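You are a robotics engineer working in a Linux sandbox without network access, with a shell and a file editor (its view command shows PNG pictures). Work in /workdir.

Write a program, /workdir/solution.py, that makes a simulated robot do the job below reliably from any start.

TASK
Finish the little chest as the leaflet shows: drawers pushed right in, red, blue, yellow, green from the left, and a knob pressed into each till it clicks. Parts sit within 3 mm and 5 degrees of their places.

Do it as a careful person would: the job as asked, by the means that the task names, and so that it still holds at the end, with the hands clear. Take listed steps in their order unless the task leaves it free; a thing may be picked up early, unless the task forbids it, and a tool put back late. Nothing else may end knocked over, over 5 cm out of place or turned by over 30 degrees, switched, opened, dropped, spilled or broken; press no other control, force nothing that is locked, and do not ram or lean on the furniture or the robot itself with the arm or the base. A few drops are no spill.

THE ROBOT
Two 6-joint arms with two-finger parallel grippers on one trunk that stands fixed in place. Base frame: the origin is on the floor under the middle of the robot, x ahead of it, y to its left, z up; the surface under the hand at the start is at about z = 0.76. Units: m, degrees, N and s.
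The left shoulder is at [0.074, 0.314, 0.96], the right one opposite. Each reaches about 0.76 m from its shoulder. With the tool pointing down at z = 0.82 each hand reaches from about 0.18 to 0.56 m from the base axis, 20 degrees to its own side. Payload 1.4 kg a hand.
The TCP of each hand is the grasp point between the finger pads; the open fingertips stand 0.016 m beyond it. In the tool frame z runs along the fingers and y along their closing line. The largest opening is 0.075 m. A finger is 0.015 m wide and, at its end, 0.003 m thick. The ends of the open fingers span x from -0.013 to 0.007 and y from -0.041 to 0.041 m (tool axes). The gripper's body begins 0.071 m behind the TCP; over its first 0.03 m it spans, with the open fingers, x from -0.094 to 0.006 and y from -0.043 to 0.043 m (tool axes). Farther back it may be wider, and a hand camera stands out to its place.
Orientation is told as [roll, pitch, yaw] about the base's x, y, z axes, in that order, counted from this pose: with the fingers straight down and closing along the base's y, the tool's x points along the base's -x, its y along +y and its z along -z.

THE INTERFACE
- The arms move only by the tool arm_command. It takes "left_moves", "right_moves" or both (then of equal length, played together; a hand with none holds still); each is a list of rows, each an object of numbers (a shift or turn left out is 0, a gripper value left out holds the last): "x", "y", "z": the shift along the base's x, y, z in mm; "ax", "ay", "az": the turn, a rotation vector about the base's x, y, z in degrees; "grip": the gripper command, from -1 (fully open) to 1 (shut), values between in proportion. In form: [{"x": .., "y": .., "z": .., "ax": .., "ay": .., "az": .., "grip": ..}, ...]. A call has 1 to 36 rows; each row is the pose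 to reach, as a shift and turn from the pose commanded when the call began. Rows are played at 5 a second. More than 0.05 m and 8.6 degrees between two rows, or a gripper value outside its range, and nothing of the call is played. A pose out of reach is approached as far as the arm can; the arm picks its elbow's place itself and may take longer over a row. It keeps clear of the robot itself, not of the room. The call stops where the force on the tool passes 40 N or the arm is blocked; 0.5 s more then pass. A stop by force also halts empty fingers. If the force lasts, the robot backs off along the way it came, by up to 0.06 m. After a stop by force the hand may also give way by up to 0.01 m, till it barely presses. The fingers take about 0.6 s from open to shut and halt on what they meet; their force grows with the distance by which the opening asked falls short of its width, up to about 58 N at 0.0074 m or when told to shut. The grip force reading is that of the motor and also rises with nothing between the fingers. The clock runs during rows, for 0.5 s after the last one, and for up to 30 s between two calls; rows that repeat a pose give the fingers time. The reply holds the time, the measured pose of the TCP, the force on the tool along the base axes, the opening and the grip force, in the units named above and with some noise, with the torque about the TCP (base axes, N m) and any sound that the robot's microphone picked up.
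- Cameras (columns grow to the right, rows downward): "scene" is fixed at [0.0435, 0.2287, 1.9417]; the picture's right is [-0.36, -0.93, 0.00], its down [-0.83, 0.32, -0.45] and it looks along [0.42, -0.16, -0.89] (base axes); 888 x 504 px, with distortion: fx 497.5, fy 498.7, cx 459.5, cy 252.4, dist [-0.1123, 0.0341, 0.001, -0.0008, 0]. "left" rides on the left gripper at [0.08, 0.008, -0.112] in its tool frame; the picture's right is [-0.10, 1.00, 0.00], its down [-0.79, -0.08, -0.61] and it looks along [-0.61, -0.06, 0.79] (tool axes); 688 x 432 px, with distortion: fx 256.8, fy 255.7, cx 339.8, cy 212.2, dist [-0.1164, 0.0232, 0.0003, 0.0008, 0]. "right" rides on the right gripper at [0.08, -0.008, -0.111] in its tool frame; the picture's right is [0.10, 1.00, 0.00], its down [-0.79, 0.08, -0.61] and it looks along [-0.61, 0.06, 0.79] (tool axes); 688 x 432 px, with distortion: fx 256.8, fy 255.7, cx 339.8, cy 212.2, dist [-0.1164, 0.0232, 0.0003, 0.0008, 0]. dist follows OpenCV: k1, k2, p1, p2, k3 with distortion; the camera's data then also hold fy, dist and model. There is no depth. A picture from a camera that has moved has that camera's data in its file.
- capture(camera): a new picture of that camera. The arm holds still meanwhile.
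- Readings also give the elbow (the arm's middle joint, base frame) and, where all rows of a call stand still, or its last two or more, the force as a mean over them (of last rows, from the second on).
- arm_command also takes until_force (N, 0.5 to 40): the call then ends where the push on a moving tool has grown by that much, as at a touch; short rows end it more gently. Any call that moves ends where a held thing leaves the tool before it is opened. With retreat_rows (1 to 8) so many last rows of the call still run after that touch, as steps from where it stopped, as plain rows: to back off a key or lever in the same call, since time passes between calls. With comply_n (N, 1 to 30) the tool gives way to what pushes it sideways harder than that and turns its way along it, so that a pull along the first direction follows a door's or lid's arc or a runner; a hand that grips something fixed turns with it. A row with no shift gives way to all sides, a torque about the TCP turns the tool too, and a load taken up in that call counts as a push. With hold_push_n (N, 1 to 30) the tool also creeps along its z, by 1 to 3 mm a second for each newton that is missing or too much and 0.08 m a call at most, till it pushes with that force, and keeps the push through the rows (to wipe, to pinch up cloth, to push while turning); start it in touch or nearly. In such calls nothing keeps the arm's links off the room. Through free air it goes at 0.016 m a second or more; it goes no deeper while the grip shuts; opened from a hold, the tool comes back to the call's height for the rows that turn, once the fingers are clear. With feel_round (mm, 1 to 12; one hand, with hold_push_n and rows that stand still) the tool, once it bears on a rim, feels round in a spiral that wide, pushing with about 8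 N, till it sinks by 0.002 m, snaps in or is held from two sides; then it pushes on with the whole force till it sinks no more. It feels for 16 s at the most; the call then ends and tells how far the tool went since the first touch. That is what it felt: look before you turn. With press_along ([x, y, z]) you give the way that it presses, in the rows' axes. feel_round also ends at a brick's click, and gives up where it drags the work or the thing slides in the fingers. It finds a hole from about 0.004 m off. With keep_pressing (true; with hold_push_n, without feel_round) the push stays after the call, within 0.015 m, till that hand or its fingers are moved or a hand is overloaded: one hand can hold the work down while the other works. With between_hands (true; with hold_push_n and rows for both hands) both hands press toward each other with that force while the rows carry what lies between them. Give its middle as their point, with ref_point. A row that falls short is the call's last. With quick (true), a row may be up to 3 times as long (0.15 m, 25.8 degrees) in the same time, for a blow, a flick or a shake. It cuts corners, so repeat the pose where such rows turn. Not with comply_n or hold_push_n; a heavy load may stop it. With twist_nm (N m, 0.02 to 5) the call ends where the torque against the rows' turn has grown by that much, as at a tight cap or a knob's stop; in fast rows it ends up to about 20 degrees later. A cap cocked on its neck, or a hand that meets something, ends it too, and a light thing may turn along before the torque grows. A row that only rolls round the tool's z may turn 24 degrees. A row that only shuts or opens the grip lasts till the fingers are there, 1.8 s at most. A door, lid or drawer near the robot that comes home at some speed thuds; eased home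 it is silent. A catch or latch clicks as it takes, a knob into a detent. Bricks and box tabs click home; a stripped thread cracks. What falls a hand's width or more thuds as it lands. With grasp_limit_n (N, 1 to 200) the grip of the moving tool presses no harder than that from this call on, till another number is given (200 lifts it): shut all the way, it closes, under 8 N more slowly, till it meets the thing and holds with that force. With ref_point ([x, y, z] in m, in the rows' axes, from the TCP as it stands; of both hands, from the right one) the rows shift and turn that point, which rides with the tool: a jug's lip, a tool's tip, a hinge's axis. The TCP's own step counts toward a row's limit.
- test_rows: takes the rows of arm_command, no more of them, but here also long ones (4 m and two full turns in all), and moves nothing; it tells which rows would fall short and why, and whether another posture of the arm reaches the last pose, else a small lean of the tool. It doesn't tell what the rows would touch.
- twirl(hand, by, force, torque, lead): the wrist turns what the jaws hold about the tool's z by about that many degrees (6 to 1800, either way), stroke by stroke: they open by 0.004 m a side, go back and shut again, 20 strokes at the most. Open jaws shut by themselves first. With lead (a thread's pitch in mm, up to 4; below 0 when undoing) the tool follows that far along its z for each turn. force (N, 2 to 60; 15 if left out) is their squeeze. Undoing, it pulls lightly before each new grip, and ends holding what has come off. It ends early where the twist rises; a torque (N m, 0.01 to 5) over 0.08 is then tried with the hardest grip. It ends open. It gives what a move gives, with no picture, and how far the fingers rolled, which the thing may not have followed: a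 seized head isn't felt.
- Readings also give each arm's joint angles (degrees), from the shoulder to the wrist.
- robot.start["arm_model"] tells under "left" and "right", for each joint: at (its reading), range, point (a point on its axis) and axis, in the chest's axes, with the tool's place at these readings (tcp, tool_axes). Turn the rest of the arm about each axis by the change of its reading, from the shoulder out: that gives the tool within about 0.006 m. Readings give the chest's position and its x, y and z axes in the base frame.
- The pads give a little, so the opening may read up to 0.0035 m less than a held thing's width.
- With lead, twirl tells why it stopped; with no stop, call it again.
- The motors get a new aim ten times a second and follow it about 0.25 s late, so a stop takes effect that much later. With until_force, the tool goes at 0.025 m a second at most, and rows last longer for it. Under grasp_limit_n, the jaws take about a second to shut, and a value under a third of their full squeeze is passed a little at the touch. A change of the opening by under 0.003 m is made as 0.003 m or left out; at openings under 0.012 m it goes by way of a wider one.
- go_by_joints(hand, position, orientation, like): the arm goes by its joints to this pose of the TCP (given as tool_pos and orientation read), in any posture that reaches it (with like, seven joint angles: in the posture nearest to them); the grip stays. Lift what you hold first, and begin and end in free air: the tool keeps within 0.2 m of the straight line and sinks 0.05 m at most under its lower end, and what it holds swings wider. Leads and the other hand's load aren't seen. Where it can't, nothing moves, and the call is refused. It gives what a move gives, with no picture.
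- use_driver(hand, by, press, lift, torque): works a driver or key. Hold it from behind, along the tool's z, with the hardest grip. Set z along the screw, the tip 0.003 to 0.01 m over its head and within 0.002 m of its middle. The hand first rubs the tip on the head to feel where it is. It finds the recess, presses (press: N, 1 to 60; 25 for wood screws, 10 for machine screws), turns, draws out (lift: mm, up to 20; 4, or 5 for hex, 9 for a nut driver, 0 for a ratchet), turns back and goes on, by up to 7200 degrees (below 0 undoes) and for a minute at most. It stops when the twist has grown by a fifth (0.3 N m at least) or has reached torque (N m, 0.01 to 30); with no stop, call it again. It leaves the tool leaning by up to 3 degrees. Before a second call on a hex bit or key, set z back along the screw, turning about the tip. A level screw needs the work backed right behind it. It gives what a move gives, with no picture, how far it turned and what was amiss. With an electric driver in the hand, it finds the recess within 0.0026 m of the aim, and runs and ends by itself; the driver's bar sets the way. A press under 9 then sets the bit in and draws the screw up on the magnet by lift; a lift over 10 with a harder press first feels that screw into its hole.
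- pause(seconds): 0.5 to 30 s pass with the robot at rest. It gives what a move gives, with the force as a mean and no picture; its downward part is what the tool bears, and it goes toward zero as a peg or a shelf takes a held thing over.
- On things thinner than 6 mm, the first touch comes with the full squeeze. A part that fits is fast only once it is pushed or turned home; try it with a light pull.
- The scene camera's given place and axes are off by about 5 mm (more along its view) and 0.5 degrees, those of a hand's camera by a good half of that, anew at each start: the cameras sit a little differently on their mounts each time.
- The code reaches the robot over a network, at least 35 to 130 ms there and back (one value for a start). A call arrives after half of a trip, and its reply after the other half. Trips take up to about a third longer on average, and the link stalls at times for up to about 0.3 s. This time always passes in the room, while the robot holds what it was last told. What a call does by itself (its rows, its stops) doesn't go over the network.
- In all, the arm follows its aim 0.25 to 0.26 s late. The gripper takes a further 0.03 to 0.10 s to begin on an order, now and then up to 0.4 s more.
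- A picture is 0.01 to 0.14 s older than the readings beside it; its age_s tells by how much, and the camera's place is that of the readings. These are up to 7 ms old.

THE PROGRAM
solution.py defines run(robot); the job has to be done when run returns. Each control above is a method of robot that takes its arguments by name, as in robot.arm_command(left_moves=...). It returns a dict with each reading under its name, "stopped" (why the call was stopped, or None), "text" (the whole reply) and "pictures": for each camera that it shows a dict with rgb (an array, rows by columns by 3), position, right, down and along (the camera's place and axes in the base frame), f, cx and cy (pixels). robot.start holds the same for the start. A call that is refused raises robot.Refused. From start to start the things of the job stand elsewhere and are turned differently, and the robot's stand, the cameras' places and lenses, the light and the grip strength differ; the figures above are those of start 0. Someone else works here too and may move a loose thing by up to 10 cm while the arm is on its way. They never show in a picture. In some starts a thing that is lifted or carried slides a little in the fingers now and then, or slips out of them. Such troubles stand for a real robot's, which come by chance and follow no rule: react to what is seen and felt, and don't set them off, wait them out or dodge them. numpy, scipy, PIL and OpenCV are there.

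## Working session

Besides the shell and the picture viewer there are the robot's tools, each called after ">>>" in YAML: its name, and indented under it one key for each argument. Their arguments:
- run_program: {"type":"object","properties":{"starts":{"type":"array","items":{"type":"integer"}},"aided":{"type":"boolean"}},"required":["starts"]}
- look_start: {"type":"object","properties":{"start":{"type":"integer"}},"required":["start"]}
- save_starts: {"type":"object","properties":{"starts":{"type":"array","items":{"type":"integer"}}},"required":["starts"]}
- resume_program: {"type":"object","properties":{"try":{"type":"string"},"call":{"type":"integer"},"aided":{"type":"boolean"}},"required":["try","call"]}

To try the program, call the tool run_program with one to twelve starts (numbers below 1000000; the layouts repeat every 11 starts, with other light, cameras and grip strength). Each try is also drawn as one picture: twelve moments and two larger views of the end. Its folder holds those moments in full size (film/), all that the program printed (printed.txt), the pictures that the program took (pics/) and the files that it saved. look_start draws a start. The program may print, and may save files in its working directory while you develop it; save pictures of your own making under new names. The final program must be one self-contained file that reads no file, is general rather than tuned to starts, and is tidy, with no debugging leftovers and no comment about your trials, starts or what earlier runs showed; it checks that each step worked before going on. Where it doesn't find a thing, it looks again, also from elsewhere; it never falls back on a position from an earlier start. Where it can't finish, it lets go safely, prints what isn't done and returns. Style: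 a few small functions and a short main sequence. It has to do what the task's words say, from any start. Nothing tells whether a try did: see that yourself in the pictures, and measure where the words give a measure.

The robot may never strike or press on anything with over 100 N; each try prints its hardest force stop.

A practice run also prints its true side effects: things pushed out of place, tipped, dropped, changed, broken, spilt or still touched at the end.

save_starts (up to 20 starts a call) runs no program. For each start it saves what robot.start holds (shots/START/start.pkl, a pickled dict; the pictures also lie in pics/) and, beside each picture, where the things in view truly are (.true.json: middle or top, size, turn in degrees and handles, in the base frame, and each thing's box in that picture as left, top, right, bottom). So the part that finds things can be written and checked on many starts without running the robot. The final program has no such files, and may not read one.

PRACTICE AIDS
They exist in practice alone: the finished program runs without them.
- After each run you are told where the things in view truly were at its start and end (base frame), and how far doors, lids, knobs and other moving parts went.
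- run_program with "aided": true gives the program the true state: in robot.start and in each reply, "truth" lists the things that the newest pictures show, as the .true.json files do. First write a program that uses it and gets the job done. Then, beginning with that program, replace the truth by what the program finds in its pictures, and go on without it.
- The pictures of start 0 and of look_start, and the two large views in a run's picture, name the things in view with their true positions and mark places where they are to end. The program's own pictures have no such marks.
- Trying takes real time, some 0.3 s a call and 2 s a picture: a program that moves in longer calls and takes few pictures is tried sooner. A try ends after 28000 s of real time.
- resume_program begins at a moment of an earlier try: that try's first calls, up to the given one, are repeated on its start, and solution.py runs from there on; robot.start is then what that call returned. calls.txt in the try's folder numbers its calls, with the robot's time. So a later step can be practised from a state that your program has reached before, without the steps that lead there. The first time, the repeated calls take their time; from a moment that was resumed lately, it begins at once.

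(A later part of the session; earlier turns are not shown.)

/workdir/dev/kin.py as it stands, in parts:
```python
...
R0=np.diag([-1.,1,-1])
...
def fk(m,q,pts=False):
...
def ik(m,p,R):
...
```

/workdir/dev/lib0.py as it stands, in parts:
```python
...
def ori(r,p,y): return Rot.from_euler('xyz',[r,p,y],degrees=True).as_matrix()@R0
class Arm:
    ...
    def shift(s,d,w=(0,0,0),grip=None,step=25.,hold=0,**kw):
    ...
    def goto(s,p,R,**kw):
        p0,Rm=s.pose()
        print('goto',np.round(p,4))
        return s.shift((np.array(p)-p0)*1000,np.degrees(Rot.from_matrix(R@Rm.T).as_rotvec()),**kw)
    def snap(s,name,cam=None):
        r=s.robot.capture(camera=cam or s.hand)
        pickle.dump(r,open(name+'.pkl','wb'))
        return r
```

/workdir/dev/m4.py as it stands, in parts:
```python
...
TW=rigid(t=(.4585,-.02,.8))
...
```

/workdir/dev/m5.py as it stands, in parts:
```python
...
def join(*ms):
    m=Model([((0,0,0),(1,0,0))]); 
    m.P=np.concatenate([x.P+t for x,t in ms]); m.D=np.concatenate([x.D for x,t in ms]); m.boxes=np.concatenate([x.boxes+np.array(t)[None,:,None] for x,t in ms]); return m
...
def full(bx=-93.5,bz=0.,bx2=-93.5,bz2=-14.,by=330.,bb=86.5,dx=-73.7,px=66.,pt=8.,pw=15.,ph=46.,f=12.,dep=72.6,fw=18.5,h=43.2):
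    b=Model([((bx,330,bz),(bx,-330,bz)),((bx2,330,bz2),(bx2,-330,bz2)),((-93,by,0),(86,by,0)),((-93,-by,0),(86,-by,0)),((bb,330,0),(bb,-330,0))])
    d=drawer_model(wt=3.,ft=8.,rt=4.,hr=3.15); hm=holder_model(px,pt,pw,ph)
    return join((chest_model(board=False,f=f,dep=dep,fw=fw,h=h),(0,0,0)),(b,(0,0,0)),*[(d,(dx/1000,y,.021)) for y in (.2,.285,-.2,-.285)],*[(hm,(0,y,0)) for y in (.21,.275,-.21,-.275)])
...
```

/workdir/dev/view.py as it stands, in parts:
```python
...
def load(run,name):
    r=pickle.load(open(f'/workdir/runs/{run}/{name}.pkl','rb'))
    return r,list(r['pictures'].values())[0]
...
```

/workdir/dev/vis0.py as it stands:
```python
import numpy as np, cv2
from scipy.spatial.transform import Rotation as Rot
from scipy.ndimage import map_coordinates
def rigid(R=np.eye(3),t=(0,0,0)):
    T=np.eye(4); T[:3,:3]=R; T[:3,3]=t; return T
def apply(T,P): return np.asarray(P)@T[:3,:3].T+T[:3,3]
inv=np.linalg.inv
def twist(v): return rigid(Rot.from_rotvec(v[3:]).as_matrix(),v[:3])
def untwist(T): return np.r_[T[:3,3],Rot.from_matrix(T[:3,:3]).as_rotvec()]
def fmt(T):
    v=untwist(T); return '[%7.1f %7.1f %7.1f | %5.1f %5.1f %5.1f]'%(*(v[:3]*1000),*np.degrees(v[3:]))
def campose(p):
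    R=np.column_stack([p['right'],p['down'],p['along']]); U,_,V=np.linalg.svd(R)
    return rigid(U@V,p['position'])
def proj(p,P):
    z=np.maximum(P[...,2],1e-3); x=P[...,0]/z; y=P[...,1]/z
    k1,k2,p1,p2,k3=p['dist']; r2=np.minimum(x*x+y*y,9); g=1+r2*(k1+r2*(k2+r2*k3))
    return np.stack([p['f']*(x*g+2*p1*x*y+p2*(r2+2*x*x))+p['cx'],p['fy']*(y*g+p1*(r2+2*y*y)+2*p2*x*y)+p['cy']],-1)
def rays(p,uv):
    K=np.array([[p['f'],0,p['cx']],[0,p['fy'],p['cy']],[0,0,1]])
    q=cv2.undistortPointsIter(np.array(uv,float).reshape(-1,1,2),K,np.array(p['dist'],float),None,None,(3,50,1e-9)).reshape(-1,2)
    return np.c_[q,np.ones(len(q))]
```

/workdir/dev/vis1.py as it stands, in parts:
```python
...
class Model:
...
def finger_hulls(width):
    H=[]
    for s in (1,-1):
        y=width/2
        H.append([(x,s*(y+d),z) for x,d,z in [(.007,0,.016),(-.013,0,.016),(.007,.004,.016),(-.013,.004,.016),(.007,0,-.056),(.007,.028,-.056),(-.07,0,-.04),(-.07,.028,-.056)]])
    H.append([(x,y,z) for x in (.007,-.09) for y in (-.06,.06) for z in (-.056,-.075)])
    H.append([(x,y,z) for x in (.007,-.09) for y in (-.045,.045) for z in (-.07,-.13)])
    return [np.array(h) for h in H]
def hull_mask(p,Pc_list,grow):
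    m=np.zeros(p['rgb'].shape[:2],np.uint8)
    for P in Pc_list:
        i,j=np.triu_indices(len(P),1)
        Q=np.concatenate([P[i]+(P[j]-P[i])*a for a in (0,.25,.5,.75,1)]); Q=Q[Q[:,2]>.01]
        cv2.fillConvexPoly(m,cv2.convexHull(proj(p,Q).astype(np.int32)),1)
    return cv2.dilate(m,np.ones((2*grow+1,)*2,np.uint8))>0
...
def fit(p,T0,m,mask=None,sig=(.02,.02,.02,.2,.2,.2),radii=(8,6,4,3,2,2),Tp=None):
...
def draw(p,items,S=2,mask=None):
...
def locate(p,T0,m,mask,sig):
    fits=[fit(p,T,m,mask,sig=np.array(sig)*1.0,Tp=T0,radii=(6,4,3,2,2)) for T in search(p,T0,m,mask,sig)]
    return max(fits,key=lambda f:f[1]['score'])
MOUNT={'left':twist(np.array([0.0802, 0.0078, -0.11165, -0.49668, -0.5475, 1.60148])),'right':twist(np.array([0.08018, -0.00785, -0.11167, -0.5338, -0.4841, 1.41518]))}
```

View /workdir/v/a.png

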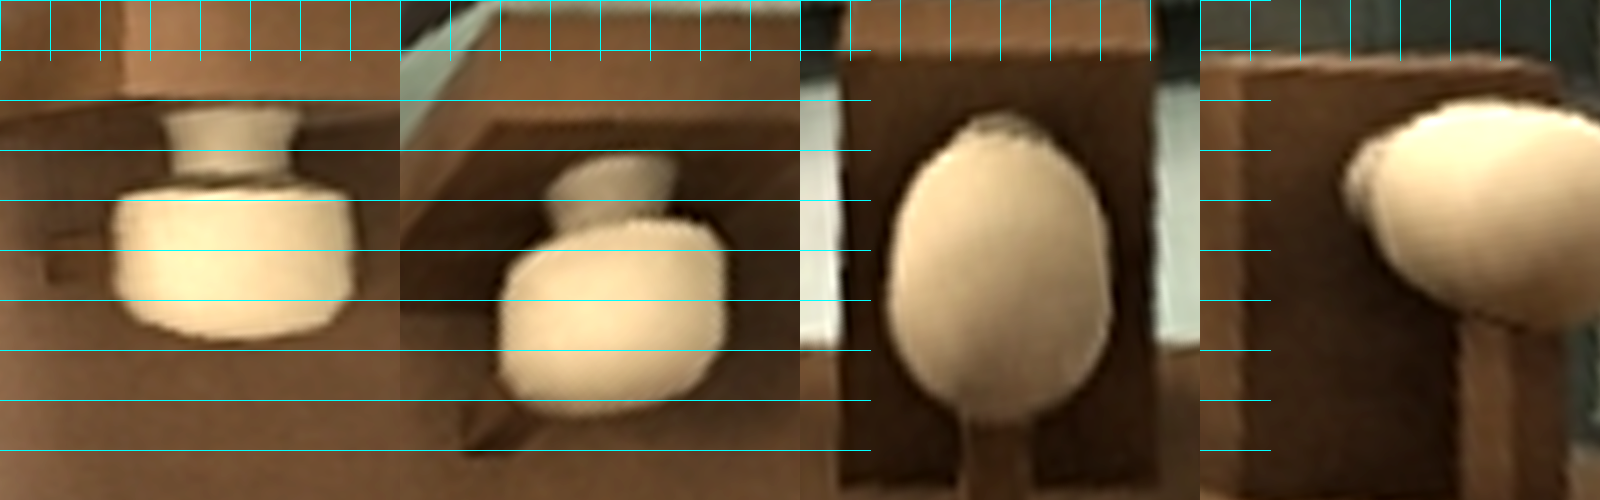

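View /workdir/v/b.png

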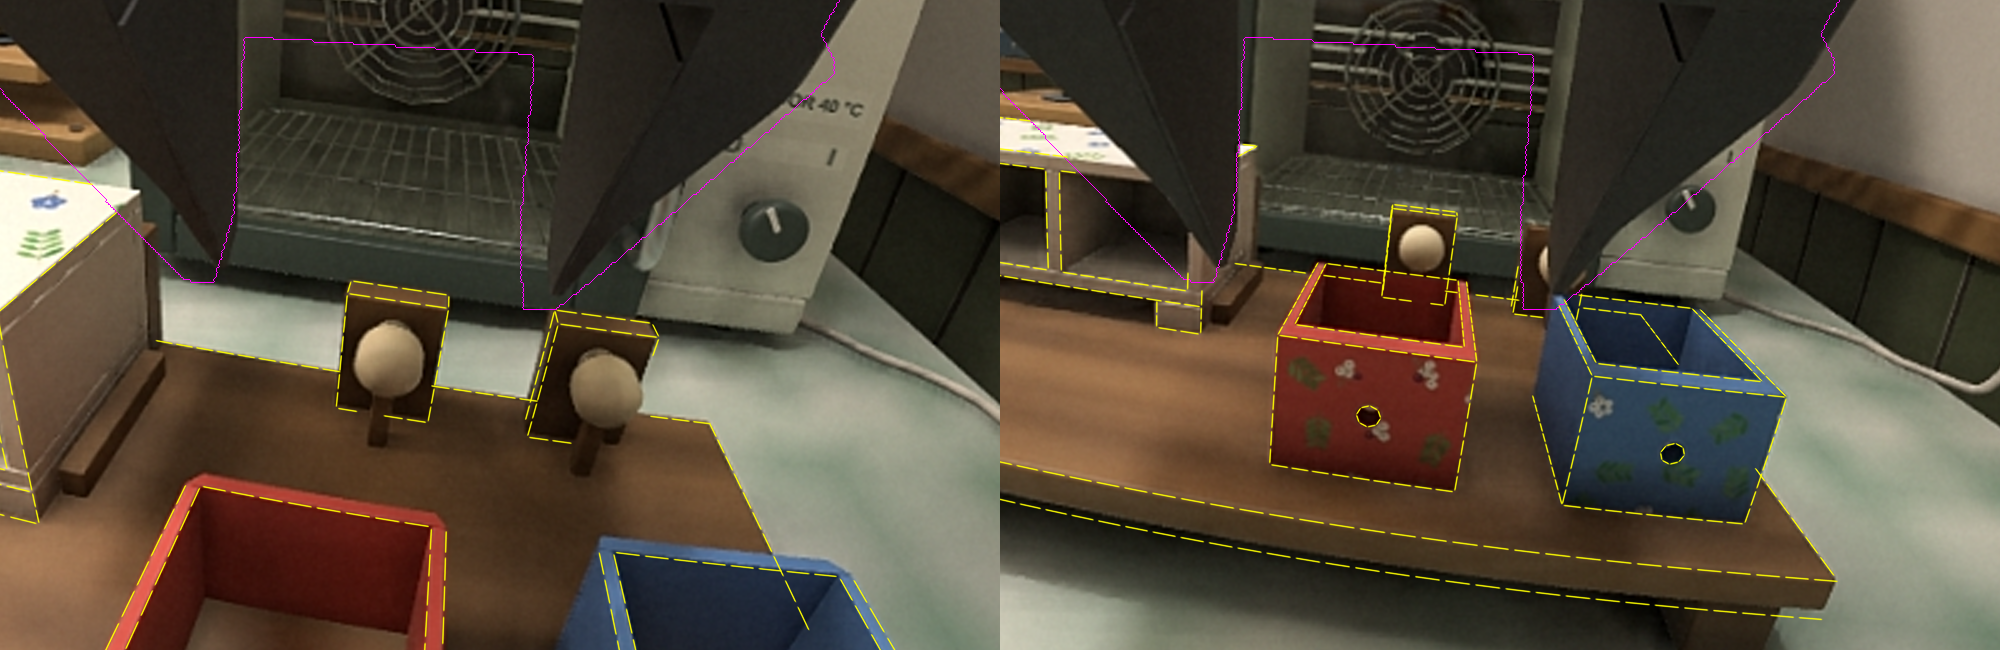

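```bash
cd /workdir/dev; cat > e2.py <<'EOF'
def run(robot):
    R=Arm(robot,'right')
    R.shift((0,0,50))
    R.goto((0.36,-0.3,0.93),ori(0,-45,0))
    R.goto((0.36,-0.05,0.90),ori(0,-45,0))
    R.goto((0.41,-0.05,0.85),ori(0,-45,0))
    log=[]
    k=0
    for ax in (2,1,0):
        for sg,n in ((1,8),(-1,14),(1,10)):
            for i in range(n):
                d=np.zeros(3); d[ax]=sg*1.5
                r=R.shift(d)
                if i%2==1 or i==n-1:
                    R.snap('s%d'%k)
                log.append((k,d,{a:b for a,b in r.items() if a!='pictures'})); k+=1
    for i in range(3):
        r=robot.pause(seconds=2); log.append((k,np.zeros(3),{a:b for a,b in r.items() if a!='pictures'})); k+=1
    pickle.dump(log,open('log.pkl','wb'))
EOF
cat lib0.py e2.py > ../solution.py
```

```text
(no output)
```

>>> run_program:
  starts: [7]

```text
start 7: the program ran to its end; ended at 93 s after 151 calls; force stops 0; side effects: none; picture: runs/004_start7/film.png
truly, at the start (base frame, m): red drawer middle [0.418, -0.22, 0.821], turned -90.0 degrees; blue drawer middle [0.418, -0.305, 0.821], turned -90.0 degrees; yellow drawer middle [0.418, 0.18, 0.821], turned -90.0 degrees; green drawer middle [0.418, 0.265, 0.821], turned -90.0 degrees; drawer knob middle [0.518, 0.255, 0.832], turned -90.0 degrees; drawer knob middle [0.518, 0.19, 0.832], turned -90.0 degrees; drawer knob middle [0.518, -0.23, 0.832], turned -90.0 degrees; drawer knob middle [0.518, -0.295, 0.832], turned -90.0 degrees; mixing cup middle [0.582, 0.358, 0.795], turned -90.0 degrees; paint cup middle [0.57, 0.45, 0.79], turned -90.0 degrees; drying box door middle [0.651, -0.226, 0.887], turned to 0.0 degrees (shut 0.0, open 110.0); drying box knob middle [0.644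, -0.404, 0.84], turned to -35.0 degrees (shut -35.0, open 35.0); chest work board middle [0.455, -0.02, 0.805], turned -90.0 degrees; small chest middle [0.495, -0.02, 0.834], turned -90.0 degrees; bead bowl middle [0.7, 0.34, 0.783], turned -90.0 degrees; glue bowl middle [0.57, 0.565, 0.78], turned -90.0 degrees
truly, at the end (base frame, m): red drawer middle [0.418, -0.22, 0.821], turned -90.0 degrees; blue drawer middle [0.418, -0.305, 0.821], turned -90.0 degrees; yellow drawer middle [0.418, 0.18, 0.821], turned -90.0 degrees; green drawer middle [0.418, 0.265, 0.821], turned -90.0 degrees; drawer knob middle [0.518, 0.255, 0.832], turned -90.0 degrees; drawer knob middle [0.518, 0.19, 0.832], turned -90.0 degrees; drawer knob middle [0.518, -0.23, 0.832], turned -90.0 degrees; drawer knob middle [0.518, -0.295, 0.832], turned -90.0 degrees; chest work board middle [0.455, -0.02, 0.805], turned -90.0 degrees; small chest middle [0.495, -0.02, 0.834], turned -90.0 degrees; mixing cup middle [0.582, 0.358, 0.795], turned -90.0 degrees; paint cup middle [0.57, 0.45, 0.79], turned -90.0 degrees; drying box door middle [0.651, -0.226, 0.887], turned to 0.0 degrees (shut 0.0, open 110.0); bead bowl middle [0.7, 0.34, 0.783], turned -90.0 degrees; glue bowl middle [0.57, 0.565, 0.78], turned -90.0 degrees; bead jar lid middle [0.72, 0.46, 0.847], turned -90.0 degrees
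truly, parts that move: drying box door turns from 0 (shut) to 110 (open) degrees: 0 at the start, 0 to 0 on the way, 0 at the end; drying box knob turns from -35 (shut) to 35 (open) degrees: -35 at the start, -35 to -35 on the way, -35 at the end
8582] ori [0.8, -45.3, -0.9] F [-0.4, -0.4, -0.1] w 0.075 0.0 stop None []
right t 68.2 pos [0.4199, -0.0391, 0.8581] ori [0.8, -45.3, -0.8] F [0.1, 0.7, 0.8] w 0.075 0.0 stop None []
right t 69.0 pos [0.4186, -0.0394, 0.8571] ori [0.6, -45.1, -0.6] F [1.1, 1.4, 0.2] w 0.075 0.0 stop None []
right t 69.8 pos [0.4182, -0.0389, 0.857] ori [0.6, -45.1, -0.6] F [2.0, 1.7, -0.3] w 0.075 0.2 stop None []
right t 70.6 pos [0.4161, -0.0397, 0.8554] ori [0.3, -44.9, -0.3] F [1.8, 1.9, -1.0] w 0.075 0.3 stop None []
right t 71.4 pos [0.415, -0.0397, 0.8544] ori [0.2, -44.7, -0.2] F [1.5, 0.7, -0.6] w 0.075 0.0 stop None []
right t 72.3 pos [0.4123, -0.0401, 0.8529] ori [-0.2, -44.5, 0.1] F [2.5, -0.3, -0.5] w 0.075 0.1 stop None []
right t 73.1 pos [0.4111, -0.0394, 0.8533] ori [-0.3, -44.7, 0.1] F [2.2, 1.8, -1.2] w 0.075 0.0 stop None []
right t 73.9 pos [0.4098, -0.04, 0.8526] ori [-0.4, -44.6, 0.2] F [2.3, 1.6, -0.7] w 0.075 0.1 stop None []
right t 74.8 pos [0.407, -0.0408, 0.8511] ori [-0.7, -44.4, 0.3] F [2.4, 1.5, -1.0] w 0.075 0.1 stop None []
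right t 75.5 pos [0.406, -0.0395, 0.8522] ori [-0.4, -44.6, 0.2] F [2.6, 2.0, -1.1] w 0.075 0.1 stop None []
right t 76.4 pos [0.4052, -0.0403, 0.8522] ori [-0.5, -44.6, 0.2] F [2.9, 1.6, -0.3] w 0.075 0.1 stop None []
right t 77.2 pos [0.4031, -0.0403, 0.8523] ori [-0.5, -44.6, 0.2] F [1.4, 0.0, -0.6] w 0.075 0.1 stop None []
right t 78.0 pos [0.4035, -0.0408, 0.8522] ori [-0.5, -44.6, 0.2] F [1.3, 1.2, -1.4] w 0.075 0.0 stop None []
right t 78.8 pos [0.404, -0.0412, 0.8521] ori [-0.5, -44.6, 0.1] F [-0.8, -0.8, -0.4] w 0.075 0.1 stop None []
right t 79.6 pos [0.4044, -0.0416, 0.8522] ori [-0.5, -44.6, 0.0] F [-1.1, -1.1, -1.4] w 0.075 0.1 stop None []
right t 80.4 pos [0.4053, -0.0415, 0.853] ori [-0.4, -44.7, -0.1] F [-0.7, -0.7, 0.1] w 0.075 0.1 stop None []
right t 81.3 pos [0.4077, -0.0417, 0.8546] ori [-0.2, -44.8, -0.4] F [-1.8, -2.1, -0.3] w 0.075 0.0 stop None []
right t 82.0 pos [0.41, -0.0413, 0.8564] ori [0.0, -45.1, -0.6] F [-3.1, -1.2, -0.1] w 0.075 0.1 stop None []
right t 82.9 pos [0.4129, -0.0406, 0.8588] ori [0.3, -45.4, -0.9] F [-1.7, -1.8, -0.2] w 0.075 0.0 stop None []
right t 83.7 pos [0.4138, -0.0404, 0.8596] ori [0.3, -45.4, -0.9] F [-4.5, -3.6, 0.1] w 0.075 0.1 stop None []
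right t 84.5 pos [0.4146, -0.0412, 0.859] ori [0.1, -45.4, -0.8] F [-1.6, -1.2, 0.6] w 0.075 0.1 stop None []
right t 85.3 pos [0.4161, -0.0423, 0.8589] ori [-0.1, -45.4, -0.7] F [-2.9, -1.8, 0.6] w 0.075 0.0 stop None []
```

```bash
cd /workdir/dev; cat > m6.py <<'EOF'
from m5 import *
from lib0 import ori
import os,matplotlib
EOF
python3 -c "import matplotlib" ; cat > m6.py <<'EOF'
from m5 import *
from lib0 import ori
import os
log=pickle.load(open('/workdir/runs/004_start7/log.pkl','rb'))
m=full(bz2=-10.); M=MOUNT['right']; cmd=np.zeros(3); E=None
for k,d,r in log:
    cmd+=d
    pos=np.array(r['right_tool_pos'])*1000-[410,-50,850]
    s='%2d cmd %5.1f %5.1f %5.1f  pos %5.1f %5.1f %5.1f  q %s F %s'%(k,*cmd,*pos,' '.join('%6.1f'%v for v in np.array(r['right_joint angles'])[[0,1,3,4,5,6]]),' '.join('%4.1f'%v for v in r['right_contact_force']))
    if os.path.exists(f'/workdir/runs/004_start7/s{k}.pkl'):
        _,p=load('004_start7',f's{k}'); C=campose(p); tool=C@inv(M)
        mask=hull_mask(p,[apply(inv(M),h) for h in finger_hulls(.075)],3)
        if E is None: T,i=locate(p,inv(C)@TW,m,mask,(.008,.012,.012,.05,.05,.05))
        else: T,i=fit(p,inv(C)@E,m,mask)
        E=C@T; true=TW@inv(T)@inv(M)
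        s+=' err'+fmt(rigid(true[:3,:3]@tool[:3,:3].T,true[:3,3]-tool[:3,3]))+' d %s'%np.round(tool[:3,3]*1000-[410,-50,850]-pos,1)
    if k<66 or k>92: print(s)
EOF
python3 m6.py
```

```text
 0 cmd   0.0   0.0   1.5  pos  -0.6   3.4   2.4  q   44.1   21.3  117.7    5.4  119.9   34.9 F -1.6 -1.9  0.4
 1 cmd   0.0   0.0   3.0  pos  -0.3   2.9   2.6  q   44.0   21.2  117.6    5.5  119.9   34.8 F -1.4 -1.2 -0.3 err[   -0.1    -0.1    -4.6 |  -4.0   0.7   1.8] d [-0.2 -0.1 -0.1]
 2 cmd   0.0   0.0   4.5  pos  -1.0   2.2   2.0  q   44.0   21.2  117.6    5.8  119.9   34.8 F -1.5 -0.7 -0.5
 3 cmd   0.0   0.0   6.0  pos  -0.5   1.7   2.8  q   43.9   21.2  117.4    6.1  119.8   34.8 F -0.5 -0.9 -0.7 err[    0.4    -0.3    -4.8 |  -4.0   0.6   2.2] d [0.2 0.1 0.1]
 4 cmd   0.0   0.0   7.5  pos   0.4   2.3   4.7  q   43.8   21.2  116.9    6.5  119.8   34.7 F -1.3 -0.9 -2.4
 5 cmd   0.0   0.0   9.0  pos   0.0   2.2   4.4  q   43.9   21.2  116.9    6.7  119.8   34.7 F -0.9  0.8 -1.3 err[    0.4    -0.5    -4.9 |  -4.0   0.7   2.2] d [ 0.3 -0.1 -0.1]
 6 cmd   0.0   0.0  10.5  pos  -0.5   1.6   4.1  q   43.9   21.2  116.9    6.9  119.8   34.7 F -0.3 -0.6 -1.1
 7 cmd   0.0   0.0  12.0  pos  -0.6   1.2   5.2  q   43.9   21.0  116.9    7.2  119.8   34.7 F  0.8 -0.6 -1.3 err[    0.5    -0.5    -5.1 |  -4.0   0.7   2.2] d [-0.2 -0.1  0.2]
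 8 cmd   0.0   0.0  10.5  pos  -0.7   1.3   5.2  q   43.9   21.0  116.9    7.2  119.8   34.7 F -0.2  0.1 -1.1
 9 cmd   0.0   0.0   9.0  pos  -0.5   1.3   5.3  q   43.9   21.0  116.9    7.1  119.8   34.7 F  1.5  0.4  0.0 err[    0.6    -0.6    -5.0 |  -4.0   0.7   2.3] d [-0.2 -0.   0.2]
10 cmd   0.0   0.0   7.5  pos  -0.3   1.5   5.3  q   43.9   21.0  116.9    7.1  119.8   34.7 F  0.5  0.5 -0.9
11 cmd   0.0   0.0   6.0  pos   0.3   2.3   5.8  q   43.9   21.0  116.9    6.7  119.8   34.7 F  0.4  0.5 -0.2 err[    0.9    -0.7    -4.8 |  -4.0   0.7   2.2] d [-0.2  0.2  0.1]
12 cmd   0.0   0.0   4.5  pos   1.0   2.8   6.2  q   43.9   21.0  116.9    6.4  119.8   34.7 F  0.3 -0.9 -0.1
13 cmd   0.0   0.0   3.0  pos   1.7   3.9   6.5  q   43.9   21.0  116.9    6.1  119.8   34.7 F -0.2  0.0  1.2 err[    0.7    -0.5    -4.7 |  -4.0   0.6   2.2] d [ 0.2 -0.1  0.4]
14 cmd   0.0   0.0   1.5  pos   2.1   4.0   6.7  q   43.8   21.0  117.0    5.9  119.8   34.7 F -0.8  0.6  1.6
15 cmd   0.0   0.0   0.0  pos   3.1   4.6   6.3  q   43.9   21.2  117.1    5.4  119.8   34.7 F  0.4  1.3  2.5 err[    0.6    -0.6    -4.2 |  -4.0   0.6   2.1] d [-0.1  0.4 -0.1]
16 cmd   0.0   0.0  -1.5  pos   3.0   5.2   4.4  q   43.9   21.4  117.1    5.1  119.8   34.7 F -0.3 -0.5  2.0
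17 cmd   0.0   0.0  -3.0  pos   2.4   4.2   2.6  q   43.8   21.5  117.5    4.7  119.8   34.7 F  1.1  0.6  1.4 err[    0.5    -0.5    -4.6 |  -4.0   0.6   2.2] d [0.3 0.1 0.1]
18 cmd   0.0   0.0  -4.5  pos   1.9   4.1   1.4  q   43.9   21.7  117.6    4.6  119.8   34.7 F -0.6  1.0  1.0
19 cmd   0.0   0.0  -6.0  pos   2.5   4.6   0.0  q   43.9   21.9  117.6    4.2  119.8   34.7 F -0.1 -0.3  1.3 err[    1.0    -1.1    -4.3 |  -3.9  -0.1   2.1] d [-0.1  0.4 -0. ]
20 cmd   0.0   0.0  -7.5  pos   2.5   4.4  -0.3  q   43.9   21.9  117.7    4.1  119.8   34.7 F -0.8  1.1  1.1
21 cmd   0.0   0.0  -9.0  pos   3.2   4.7  -2.0  q   43.8   22.3  117.8    3.6  119.8   34.7 F -0.5  0.4  2.9 err[    0.7    -0.4    -4.4 |  -3.9   0.6   2.2] d [-0.   0.  -0.1]
22 cmd   0.0   0.0  -7.5  pos   3.1   4.9  -1.8  q   43.9   22.2  117.8    3.7  119.8   34.7 F -0.5  0.9  1.0
23 cmd   0.0   0.0  -6.0  pos   3.1   4.8  -1.8  q   43.9   22.2  117.8    3.7  119.8   34.7 F -1.2  0.7  0.8 err[    0.7    -0.6    -4.5 |  -3.9   0.7   2.2] d [-0.  -0.1 -0.2]
24 cmd   0.0   0.0  -4.5  pos   2.7   4.2  -2.1  q   43.8   22.2  117.7    3.9  119.7   34.6 F -0.6 -0.6 -0.9
25 cmd   0.0   0.0  -3.0  pos   2.6   3.7  -2.3  q   43.8   22.2  117.7    3.9  119.7   34.6 F -1.8 -2.1  0.2 err[    0.8    -0.6    -4.6 |  -4.0   0.6   2.2] d [-0.   0.2 -0.1]
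26 cmd   0.0   0.0  -1.5  pos   1.6   3.0  -2.5  q   43.8   22.2  117.7    4.4  119.7   34.6 F  0.6  1.2 -1.4
27 cmd   0.0   0.0   0.0  pos   0.3   1.5  -3.6  q   43.7   22.1  117.7    4.9  119.7   34.6 F  1.0  1.5 -2.4 err[    0.7    -0.5    -5.1 |  -4.0   0.3   2.3] d [ 0.3 -0.   0.1]
28 cmd   0.0   0.0   1.5  pos   0.2   1.6  -3.7  q   43.8   22.2  117.7    4.9  119.7   34.6 F  0.4  0.7  0.0
29 cmd   0.0   0.0   3.0  pos   0.0   1.1  -3.4  q   43.7   22.2  117.5    5.4  119.7   34.6 F  0.5  0.4 -1.1 err[    1.0    -0.5    -4.9 |  -4.0   0.2   2.3] d [-0.   0.   0.1]
30 cmd   0.0   0.0   4.5  pos   0.4   1.1  -2.5  q   43.7   22.1  117.3    5.6  119.7   34.6 F -0.5  0.5 -3.2
31 cmd   0.0   0.0   6.0  pos   0.0   1.4  -1.9  q   43.8   22.0  117.3    5.8  119.7   34.6 F  0.6  1.0 -1.8 err[    1.0    -0.7    -5.0 |  -4.0   0.1   2.2] d [-0. -0. -0.]
32 cmd   0.0   1.5   6.0  pos   0.1   3.0  -1.1  q   44.0   22.1  117.0    6.0  119.7   34.6 F -1.6 -2.1 -0.7
33 cmd   0.0   3.0   6.0  pos   1.0   3.3   0.0  q   43.9   22.0  116.8    6.1  119.7   34.6 F -0.6 -0.2 -2.1 err[    1.0    -1.5    -5.5 |  -4.0   0.7   2.1] d [0.2 0.1 0.7]
34 cmd   0.0   4.5   6.0  pos   0.5   5.3   1.1  q   44.1   22.1  116.4    6.5  119.7   34.7 F -0.4 -1.3 -1.3
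35 cmd   0.0   6.0   6.0  pos   1.1   5.5   1.9  q   44.1   22.1  116.3    6.6  119.7   34.7 F -1.0 -1.2 -0.9 err[    1.8    -2.3    -4.9 |  -4.0   0.6   2.0] d [-0.   0.2  0.1]
36 cmd   0.0   7.5   6.0  pos   0.5   8.0   3.2  q   44.3   22.1  115.8    7.0  119.7   34.8 F -0.4 -1.6 -1.4
37 cmd   0.0   9.0   6.0  pos   1.0   9.1   4.3  q   44.4   22.1  115.7    7.0  119.7   34.9 F -1.2 -1.3 -0.7 err[    1.6    -2.3    -4.9 |  -4.0   0.6   2.0] d [ 0.5 -0.1  0.2]
38 cmd   0.0  10.5   6.0  pos   0.9  11.1   5.4  q   44.6   22.1  115.4    7.2  119.7   35.1 F -0.7 -2.2  0.8
39 cmd   0.0  12.0   6.0  pos   0.3  13.0   6.2  q   44.8   22.1  115.2    7.4  119.7   35.3 F -0.7 -1.0 -1.0 err[    2.0    -2.2    -4.8 |  -4.0   0.6   2.0] d [ 0.2 -0.1  0.1]
40 cmd   0.0  10.5   6.0  pos   0.7  12.5   6.3  q   44.7   22.1  115.2    7.4  119.7   35.2 F  0.4 -0.6 -0.1
41 cmd   0.0   9.0   6.0  pos   1.1  11.9   6.2  q   44.6   22.1  115.2    7.4  119.7   35.2 F -0.4 -0.7  0.7 err[    1.3    -1.1    -5.0 |  -4.0   0.6   2.2] d [ 0.1 -0.1  0.2]
42 cmd   0.0   7.5   6.0  pos   1.6  10.9   6.2  q   44.5   22.1  115.2    7.3  119.7   35.2 F  0.6  1.4  0.0
43 cmd   0.0   6.0   6.0  pos   1.7  10.6   6.2  q   44.5   22.1  115.2    7.3  119.7   35.2 F  0.9  1.3 -1.1 err[    0.5    -0.3    -4.8 |  -4.0   0.6   2.3] d [ 0.3  0.1 -0. ]
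44 cmd   0.0   4.5   6.0  pos   1.2   9.0   4.6  q   44.4   22.0  115.6    7.2  119.7   35.1 F  0.7  2.1  0.0
45 cmd   0.0   3.0   6.0  pos   1.0   6.2   2.8  q   44.2   22.0  116.0    7.0  119.7   34.9 F  1.6  2.7  0.1 err[    0.7    -0.7    -5.1 |  -4.0   0.6   2.2] d [0.2 0.  0.2]
46 cmd   0.0   1.5   6.0  pos   0.6   3.6   2.3  q   43.9   21.8  116.5    6.7  119.7   34.8 F  2.9  4.6 -0.4
47 cmd   0.0   0.0   6.0  pos   0.5   3.6   2.1  q   43.9   21.8  116.5    6.7  119.7   34.8 F  1.5  3.2  0.3 err[    0.4    -0.4    -4.8 |  -4.0   0.6   2.3] d [ 0.3  0.  -0.2]
48 cmd   0.0  -1.5   6.0  pos   0.5   1.9   2.2  q   43.8   21.6  116.8    6.6  119.7   34.6 F  1.6  2.5 -0.4
49 cmd   0.0  -3.0   6.0  pos   0.5   0.8   3.1  q   43.7   21.3  117.1    6.5  119.6   34.5 F  1.4  0.7 -0.4 err[    0.3    -0.3    -4.8 |  -4.0   0.7   2.2] d [ 0.1 -0.2  0.1]
50 cmd   0.0  -4.5   6.0  pos   0.6  -0.7   2.6  q   43.5   21.2  117.4    6.2  119.6   34.4 F  1.7  2.5 -1.5
51 cmd   0.0  -6.0   6.0  pos   0.2  -2.0   3.0  q   43.4   20.9  117.7    6.2  119.5   34.3 F  1.4  2.6 -1.0 err[    0.3    -0.4    -5.0 |  -4.0   0.7   2.3] d [ 0.3  0.  -0. ]
52 cmd   0.0  -7.5   6.0  pos  -0.1  -3.3   3.1  q   43.2   20.7  117.9    6.1  119.4   34.2 F  1.1  2.7 -0.8
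53 cmd   0.0  -9.0   6.0  pos   1.2  -5.5   2.0  q   42.9   20.7  118.2    5.6  119.2   33.8 F  2.5  3.3 -0.5 err[    0.2    -0.4    -5.1 |  -3.9   0.8   2.3] d [0.1 0.2 0.3]
54 cmd   0.0  -7.5   6.0  pos   1.0  -5.2   1.9  q   42.9   20.7  118.2    5.6  119.2   33.9 F  1.0  1.8 -0.7
55 cmd   0.0  -6.0   6.0  pos   0.6  -4.5   1.9  q   43.0   20.8  118.2    5.6  119.2   33.9 F -0.7 -0.1 -0.7 err[    0.8    -1.1    -4.9 |  -3.9   0.7   2.2] d [ 0.3 -0.2  0.2]
56 cmd   0.0  -4.5   6.0  pos  -0.1  -3.6   1.9  q   43.2   20.7  118.2    5.7  119.2   33.9 F  0.1 -0.4 -0.2
57 cmd   0.0  -3.0   6.0  pos   0.0  -3.1   2.5  q   43.2   20.8  118.1    5.8  119.2   33.9 F -1.9 -2.6  0.1 err[    1.6    -2.3    -4.8 |  -3.9   0.7   2.0] d [ 0.2  0.2 -0. ]
58 cmd   0.0  -1.5   6.0  pos   1.0  -1.0   4.1  q   43.3   20.8  117.7    5.8  119.2   33.9 F -0.8 -1.4 -0.6
59 cmd   0.0   0.0   6.0  pos   0.7   1.1   5.0  q   43.6   20.8  117.5    5.9  119.2   34.1 F -1.7 -0.8 -0.1 err[    1.7    -2.3    -4.6 |  -4.0   0.7   2.1] d [-0.1 -0.   0.1]
60 cmd   0.0   1.5   6.0  pos   1.5   3.0   7.2  q   43.7   20.8  117.0    6.3  119.2   34.2 F -2.1 -2.7  0.2
61 cmd   0.0   3.0   6.0  pos   0.6   3.9   7.0  q   43.8   20.8  117.0    6.4  119.2   34.3 F -1.0 -1.9  0.3 err[    1.6    -2.4    -4.9 |  -4.0   0.6   2.0] d [0.4 0.1 0.4]
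62 cmd   0.0   4.5   6.0  pos   0.8   4.7   7.3  q   43.9   20.8  116.8    6.5  119.2   34.4 F -1.4 -2.7 -0.8
63 cmd   0.0   6.0   6.0  pos   1.4   7.1   8.6  q   44.0   21.0  116.3    6.8  119.2   34.6 F -2.2 -2.9  0.1 err[    1.1    -2.1    -4.5 |  -4.0   0.6   1.6] d [-0.   0.2  0. ]
64 cmd   1.5   6.0   6.0  pos   2.3   8.1   8.1  q   44.0   21.3  116.0    6.8  119.2   34.5 F -1.0 -1.8 -0.6
65 cmd   3.0   6.0   6.0  pos   3.5   8.6   8.6  q   44.0   21.4  115.7    6.9  119.2   34.5 F -1.9 -3.5  0.5 err[    0.7    -1.6    -4.5 |  -4.0   0.6   1.5] d [-0.1  0.1  0.2]
93 cmd   3.0   6.0   6.0  pos   3.8   9.6   9.6  q   44.3   21.7  115.1    7.4  120.2   35.2 F -4.5 -3.6  0.1 err[   -0.5    -0.5    -4.7 |  -4.0   0.7   2.0] d [0.4 0.4 0.3]
94 cmd   4.5   6.0   6.0  pos   4.6   8.8   9.0  q   44.2   21.8  115.1    7.4  120.2   35.1 F -1.6 -1.2  0.6
95 cmd   6.0   6.0   6.0  pos   6.1   7.7   8.9  q   44.0   22.0  114.9    7.4  120.1   34.8 F -2.9 -1.8  0.6 err[   -0.8    -0.1    -4.5 |  -4.0   0.7   1.8] d [0.3 0.1 0.2]
96 cmd   6.0   6.0   6.0  pos   6.3   7.8   9.0  q   43.9   22.0  114.9    7.4  120.1   34.8 F -2.5 -2.4  0.9
97 cmd   6.0   6.0   6.0  pos   6.4   7.8   9.0  q   43.9   22.0  114.9    7.4  120.1   34.8 F -1.8 -0.6  0.7
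98 cmd   6.0   6.0   6.0  pos   6.5   7.9   9.1  q   43.9   22.0  114.8    7.4  120.1   34.8 F -1.4 -1.9 -0.4Traceback (most recent call last):
  File "<string>", line 1, in <module>
    import matplotlib
ModuleNotFoundError: No module named 'matplotlib'
```

```bash
cd /workdir/dev; cat > m7.py <<'EOF'
from kin import *
import re
st=pickle.load(open('/workdir/shots/7/start.pkl','rb')); m=st['arm_model']['right']
log=pickle.load(open('/workdir/runs/004_start7/log.pkl','rb'))
txt=open('/workdir/runs/004_start7/printed.txt').read()
L=[(np.array(eval(a)),eval(b)) for a,b in re.findall(r'pos (\[.*?\]) ori (\[.*?\])',txt)]
p=np.array([.4,-.3,.89]); R=ori(0,0,0); p=p+[0,0,.05]
for k,t in enumerate([(0.36,-0.3,0.93),(0.36,-0.05,0.90),(0.41,-0.05,0.85)]):
    p=p+np.array(t)-L[k][0]; R=ori(0,-45,0)@ori(*L[k][1]).T@R
print(p,Rot.from_matrix(R@R0.T).as_euler('xyz',degrees=True))
lag=[]
for k,d,r in log:
    p=p+d/1000; q,e=ik(m,p,R); qm,e=ik(m,np.array(r['right_tool_pos']),ori(*r['right_orientation']))
    lag.append(np.r_[(q-qm)[[0,1,3,4,5,6]],r['right_contact_force'],r['right_ft_torque']])
    if k%3==0: print(k,d,lag[-1][:6].round(2))
lag=np.array(lag); print(lag.min(0).round(2),lag.max(0).round(2))
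# stiffness from torque readings
def jac(q):
    p0,R0_=fk(m,q); J=[]
    for i in (0,1,3,4,5,6):
        qq=q.copy(); qq[i]+=.01; p1,R1=fk(m,qq); J.append(np.r_[p1-p0,Rot.from_matrix(R1@R0_.T).as_rotvec()]/np.radians(.01))
    return np.array(J).T
J=jac(qm); tau=lag[:,6:]@J
for j in range(6):
    c=np.polyfit(np.radians(lag[:,j]),tau[:,j],1); print(j,c.round(2),np.std(tau[:,j]-np.polyval(c,np.radians(lag[:,j]))).round(3))
print(J.round(3))
EOF
python3 m7.py
```

```text
[ 0.4134 -0.0467  0.8561] [  0.69854824 -44.79643897  -0.91003887]
0 [0.  0.  1.5] [-0.72 -0.28 -1.14  1.18 -1.02 -0.47]
3 [0.  0.  1.5] [-0.54 -0.72 -1.49  1.74 -0.95 -0.25]
6 [0.  0.  1.5] [-0.52 -1.25 -1.38  1.76 -0.93 -0.22]
9 [ 0.   0.  -1.5] [-0.49 -0.88 -1.18  1.21 -0.91 -0.19]
12 [ 0.   0.  -1.5] [-0.49 -0.31 -0.89  1.04 -0.91 -0.2 ]
15 [ 0.   0.  -1.5] [-0.47  0.05 -0.52  1.02 -0.9  -0.18]
18 [ 0.   0.  -1.5] [-0.51  0.13 -0.61  0.78 -0.86 -0.2 ]
21 [ 0.   0.  -1.5] [-0.44  0.08 -0.32  0.71 -0.83 -0.2 ]
24 [0.  0.  1.5] [-0.47 -0.49 -0.66  1.41 -0.92 -0.19]
27 [0.  0.  1.5] [-0.39 -0.95 -1.16  1.51 -0.78 -0.14]
30 [0.  0.  1.5] [-0.37 -1.5  -1.14  1.68 -0.87 -0.16]
33 [0.  1.5 0. ] [-0.16 -1.18 -1.43  2.01 -0.58  0.24]
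36 [0.  1.5 0. ] [-0.16 -0.61 -1.4   1.59 -0.35  0.4 ]
39 [0.  1.5 0. ] [-0.12  0.02 -1.69  1.77 -0.04  0.47]
42 [ 0.  -1.5  0. ] [-0.31 -0.57 -0.78  1.21 -0.35  0.08]
45 [ 0.  -1.5  0. ] [-0.43 -1.19 -0.56  0.97 -0.62 -0.18]
48 [ 0.  -1.5  0. ] [-0.55 -1.3  -0.55  0.94 -0.81 -0.26]
51 [ 0.  -1.5  0. ] [-0.71 -1.24 -0.47  0.8  -1.02 -0.44]
54 [0.  1.5 0. ] [-0.4  -1.29 -0.69  1.11 -0.79 -0.2 ]
57 [0.  1.5 0. ] [-0.16 -0.67 -1.45  1.51 -0.45  0.23]
60 [0.  1.5 0. ] [-0.12 -0.14 -1.23  1.46 -0.24  0.4 ]
63 [0.  1.5 0. ] [ 0.03  0.26 -1.49  1.59  0.12  0.56]
66 [1.5 0.  0. ] [-0.27  0.23 -1.54  1.5  -0.11  0.2 ]
69 [1.5 0.  0. ] [-0.63  0.08 -1.34  1.4  -0.53 -0.29]
72 [-1.5  0.   0. ] [-0.57 -0.02 -1.3   1.55 -0.61 -0.28]
75 [-1.5  0.   0. ] [-0.29 -0.56 -0.7   1.49 -0.24  0.13]
78 [-1.5  0.   0. ] [-0.11 -1.15 -0.33  1.33 -0.01  0.35]
81 [-1.5  0.   0. ] [-0.25 -1.45 -0.27  1.21 -0.29  0.35]
84 [-1.5  0.   0. ] [-0.26 -1.51 -0.31  1.23 -0.37  0.31]
87 [1.5 0.  0. ] [-0.48 -1.09 -0.92  1.27 -0.55  0.01]
90 [1.5 0.  0. ] [-0.55 -0.53 -1.14  1.06 -0.76 -0.33]
93 [1.5 0.  0. ] [-0.6  -0.04 -0.87  0.94 -1.02 -0.4 ]
96 [0. 0. 0.] [-0.56  0.05 -1.11  0.91 -1.27 -0.4 ]
[-0.76 -1.56 -1.78  0.66 -1.27 -0.49 -4.5  -3.6  -3.2  -0.06 -0.07 -0.09] [ 0.03  0.26 -0.25  2.01  0.12  0.58  2.9   4.6   2.9   0.07  0.06  0.09]
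0 [-38.54  -0.27] 0.301
1 [-11.37   0.  ] 0.395
2 [-77.84  -1.15] 0.471
3 [31.57 -0.64] 0.387
4 [3.65 0.04] 0.141
5 [-6.41 -0.  ] 0.07
[[-0.258 -0.073 -0.249 -0.15   0.083  0.001]
 [ 0.356 -0.07  -0.24  -0.144 -0.138  0.044]
 [ 0.    -0.416 -0.317 -0.105  0.05  -0.   ]
 [ 0.    -0.694 -0.694 -0.694 -0.584  0.712]
 [-0.     0.72   0.72   0.72  -0.563 -0.01 ]
 [ 1.     0.    -0.    -0.    -0.585 -0.702]]
```

```bash
cd /workdir/dev; cat > m8.py <<'EOF'
from vis1 import *
import pickle
out=[]
for h in ('left','right'):
    P=[pickle.load(open(f'/workdir/shots/{s}/start.pkl','rb'))['pictures'][h] for s in range(20)]
    dark=np.mean([(p['rgb'].max(2)<95)&(np.ptp(p['rgb'],axis=2)<22) for p in P],0)
    p=P[0]; Mi=inv(MOUNT[h]); s=5
    Z,Y=np.meshgrid(25-np.arange(100*s)/s,-80+np.arange(160*s)/s,indexing='ij')
    ims=[]
    def warp(Q):
        mm=proj(p,apply(Mi,Q/1000)).astype(np.float32); return cv2.remap(dark.astype(np.float32),mm[...,0],mm[...,1],cv2.INTER_LINEAR)
    a=warp(np.stack([0*Y+7,Y,Z],-1))
    print(h)
    for z in (15,12,8,4,0,-5,-10,-15,-20,-25,-30,-40,-50):
        row=a[int((25-z)*s)]>.5; k=np.nonzero(np.diff(row))[0]; print('  z',z,np.round(-80+(k+.5)/s,1))
    for sg in (1,-1):
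        Z,X=np.meshgrid(25-np.arange(100*s)/s,-100+np.arange(120*s)/s,indexing='ij')
        b=warp(np.stack([X,0*X+sg*38,Z],-1))
        print('  inner',sg,[(z,np.round(-100+(np.nonzero(np.diff(b[int((25-z)*s)]>.5))[0]+.5)/s,1).tolist()) for z in (15,10,0,-10,-20,-30)])
EOF
python3 m8.py
```

```text
left
  z 15 []
  z 12 []
  z 8 [-41.5 -32.9  36.5  37.1  38.3  40.7]
  z 4 [-43.5 -42.7 -41.9 -31.7  35.3  41.5]
  z 0 [-43.7 -30.5  34.3  42.1]
  z -5 [-43.9 -43.3 -43.1 -28.9  33.7  43.1]
  z -10 [-43.9 -28.1  32.7  44.1]
  z -15 [-44.7 -27.9  32.1  45.5]
  z -20 [-46.5 -26.5  31.3  47.5]
  z -25 [-48.5 -26.3  30.9  49.5]
  z -30 [-51.1 -25.1  30.1  51.7]
  z -40 [-55.3 -23.5  28.3  56.3]
  z -50 [-59.1 -21.9  27.5  59.7]
  inner 1 [(15, [-5.7, -4.7, -4.5, 2.5]), (10, [-10.5, 5.3]), (0, [-95.9, -16.7, 12.5]), (-10, [-79.3, -29.3, 15.1]), (-20, [-63.9, -31.7, 17.5]), (-30, [-46.7, -40.1])]
  inner -1 [(15, [-13.9, 4.5]), (10, [-17.9, 7.9]), (0, [-23.1, 11.9]), (-10, [-29.9, 14.5]), (-20, [-35.1, 14.9]), (-30, [-82.9, -41.9, 16.9])]
right
  z 15 [-44.9 -42.5 -41.3 -39.1]
  z 12 [-44.5 -37.7]
  z 8 [-43.9 -36.3  34.1  38.7]
  z 4 [-44.1 -35.3  32.7  40.1]
  z 0 [-46.3 -34.5  31.3  40.5]
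  z -5 [-46.3 -33.3  29.9  41.1]
  z -10 [-46.9 -32.3  28.7  42.3]
  z -15 [-47.7 -31.9  27.9  43.5]
  z -20 [-48.9 -31.1  26.9  45.7]
  z -25 [-51.3 -29.7  26.1  47.3]
  z -30 [-53.3 -29.9  25.3  50.1]
  z -40 [-57.1 -29.1  23.3  54.7]
  z -50 [-77.5 -62.5 -28.7  21.7  58.9]
  inner 1 [(15, [-12.1, 4.7]), (10, [-95.5, -14.7, 8.1]), (0, [-84.1, -23.1, 10.3]), (-10, [-71.5, -30.5, 11.3]), (-20, [-57.7, -35.9, 13.5]), (-30, [-59.5, -59.3, 16.3])]
  inner -1 [(15, [-6.7, -4.3, -3.1, 3.3]), (10, [-13.3, -12.5, -10.9, 8.7, 9.9, 11.1]), (0, [-88.1, -19.1, 15.1]), (-10, [-72.1, -23.7, 19.1, 19.3]), (-20, [-58.1, -23.9]), (-30, [-35.7, -35.5, -32.1, -30.9, -29.9, -29.5])]
```

```bash
cd /workdir/dev; cat > m9.py <<'EOF'
from vis1 import *
import pickle
from scipy.optimize import least_squares
def fingers(ya=41.,yb=44.5,yb2=45.,yc=57.,yd=38.,ye=38.,ye2=38.,yf=40.,zt=16.):
    L=[]
    for s in (1,-1):
        L+=[((7,s*ya,13),(7,s*yb,-11)),((7,s*yb2,-15),(7,s*yc,-42)),((4,s*yd,16),(-8,s*ye,16)),((-13,s*ye2,13),(-50,s*yf,-17)),((7,s*38.6,zt),(7,s*39.9,zt))]
    return Model(L,step=.005)
items=[]
for h in ('left','right'):
    for s in range(20):
        p=pickle.load(open(f'/workdir/shots/{s}/start.pkl','rb'))['pictures'][h]
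        items.append([p,inv(MOUNT[h]),h,s])
par=dict(ya=41.,yb=44.5,yb2=45.,yc=57.,yd=38.,ye=38.,ye2=38.,yf=40.,zt=16.)
sig=(.003,.003,.003,.001,.001,.001)
for it in items: it.append(locate(it[0],it[1],fingers(),None,sig)[0])
for rnd in range(5):
    m=fingers(**par); obs=[]
    for it in items:
        T,i=fit(it[0],it[4],m,None,sig=sig,Tp=it[1],radii=(4,3,2,2)); it[4]=T
        if i['score']>.6: obs.append((it[0],T,i,it[1]))
    K=list(par)
    def f(x):
        mm=fingers(**dict(zip(K,x))); out=[]; off=[]
        for k,(p,T,i,T0) in enumerate(obs):
            v=np.r_[x[len(K)+3*k:][:3]*1e-3,0,0,0]
            out.append(((proj(p,apply(T@twist(v),mm.P[i['ok']]))-i['q'])*i['nrm']).sum(1)*np.sqrt(i['w'])); off.append(untwist(inv(T0)@T@twist(v))[:3]*1000)
        return np.r_[np.concatenate(out),np.ravel(off)*.3]
    r=least_squares(f,np.r_[list(par.values()),np.zeros(3*len(obs))],max_nfev=5,loss='soft_l1',f_scale=1)
    par=dict(zip(K,r.x)); print(len(obs),{k:round(float(v),2) for k,v in par.items()},np.sqrt((r.fun**2).mean()))
O=np.array([untwist(inv(T0)@T) for p,T,i,T0 in obs]); print(O.mean(0)*1000,O.std(0)*1000,np.abs(O).max(0)*1000,np.round([i['score'] for _,_,i,_ in obs],2))
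m=fingers(**par)
cv2.imwrite('/workdir/v/a.png',np.hstack([draw(items[k][0],[(items[k][4],m)],3)[330:830,480:1440] for k in (0,25)]))
EOF
python3 m9.py
```

```text
Traceback (most recent call last):
  File "/workdir/dev/m9.py", line 29, in <module>
    r=least_squares(f,np.r_[list(par.values()),np.zeros(3*len(obs))],max_nfev=5,loss='soft_l1',f_scale=1)
  File "/workdir/dev/m9.py", line 28, in f
    return np.r_[np.concatenate(out),np.ravel(off)*.3]
                 ~~~~~~~~~~~~~~^^^^^
ValueError: need at least one array to concatenate
```

```bash
cd /workdir/dev; python3 - <<'EOF'
s=open('m9.py').read()
s=s.replace("i['score']>.6","i['score']>.3").replace("radii=(4,3,2,2)","radii=(6,4,3) if rnd<3 else (4,3,2)").replace("range(5)","range(6)")
open('m9.py','w').write(s)
EOF
python3 m9.py 2>&1 | tail -12
```

```text
40 {'ya': 40.71, 'yb': 44.52, 'yb2': 45.22, 'yc': 56.69, 'yd': 38.36, 'ye': 38.37, 'ye2': 38.4, 'yf': 41.07, 'zt': 14.45} 0.29098148435456095
40 {'ya': 40.9, 'yb': 44.9, 'yb2': 46.17, 'yc': 57.52, 'yd': 38.14, 'ye': 38.25, 'ye2': 38.62, 'yf': 41.93, 'zt': 15.11} 0.2917780201778058
40 {'ya': 41.11, 'yb': 45.29, 'yb2': 46.94, 'yc': 58.26, 'yd': 37.88, 'ye': 38.14, 'ye2': 38.7, 'yf': 42.24, 'zt': 16.17} 0.30631192034308113
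40 {'ya': 41.01, 'yb': 45.24, 'yb2': 46.92, 'yc': 58.23, 'yd': 37.8, 'ye': 38.15, 'ye2': 38.68, 'yf': 42.28, 'zt': 16.11} 0.2656772953722817
40 {'ya': 40.98, 'yb': 45.24, 'yb2': 46.94, 'yc': 58.26, 'yd': 37.73, 'ye': 38.16, 'ye2': 38.68, 'yf': 42.31, 'zt': 16.15} 0.26636571725923014
40 {'ya': 40.98, 'yb': 45.25, 'yb2': 46.97, 'yc': 58.29, 'yd': 37.69, 'ye': 38.17, 'ye2': 38.68, 'yf': 42.34, 'zt': 16.2} 0.26672535396705943
[-1.35936087e+00 -4.53536345e-01 -8.32652600e-01  1.03450530e-03
 -4.12280682e-03  6.15149504e-03] [2.15731908 2.07439184 2.83704924 0.07873544 0.02442459 0.04843882] [5.10737887 4.45312076 8.4316452  0.18636001 0.0556058  0.11038806] [0.79 0.89 0.85 0.75 0.77 0.9  0.92 0.85 0.88 0.74 0.89 0.84 0.85 0.89
 0.91 0.85 0.9  0.9  0.81 0.91 0.89 0.91 0.89 0.73 0.76 0.83 0.85 0.91
 0.88 0.81 0.82 0.83 0.86 0.83 0.81 0.68 0.79 0.81 0.79 0.91]
```

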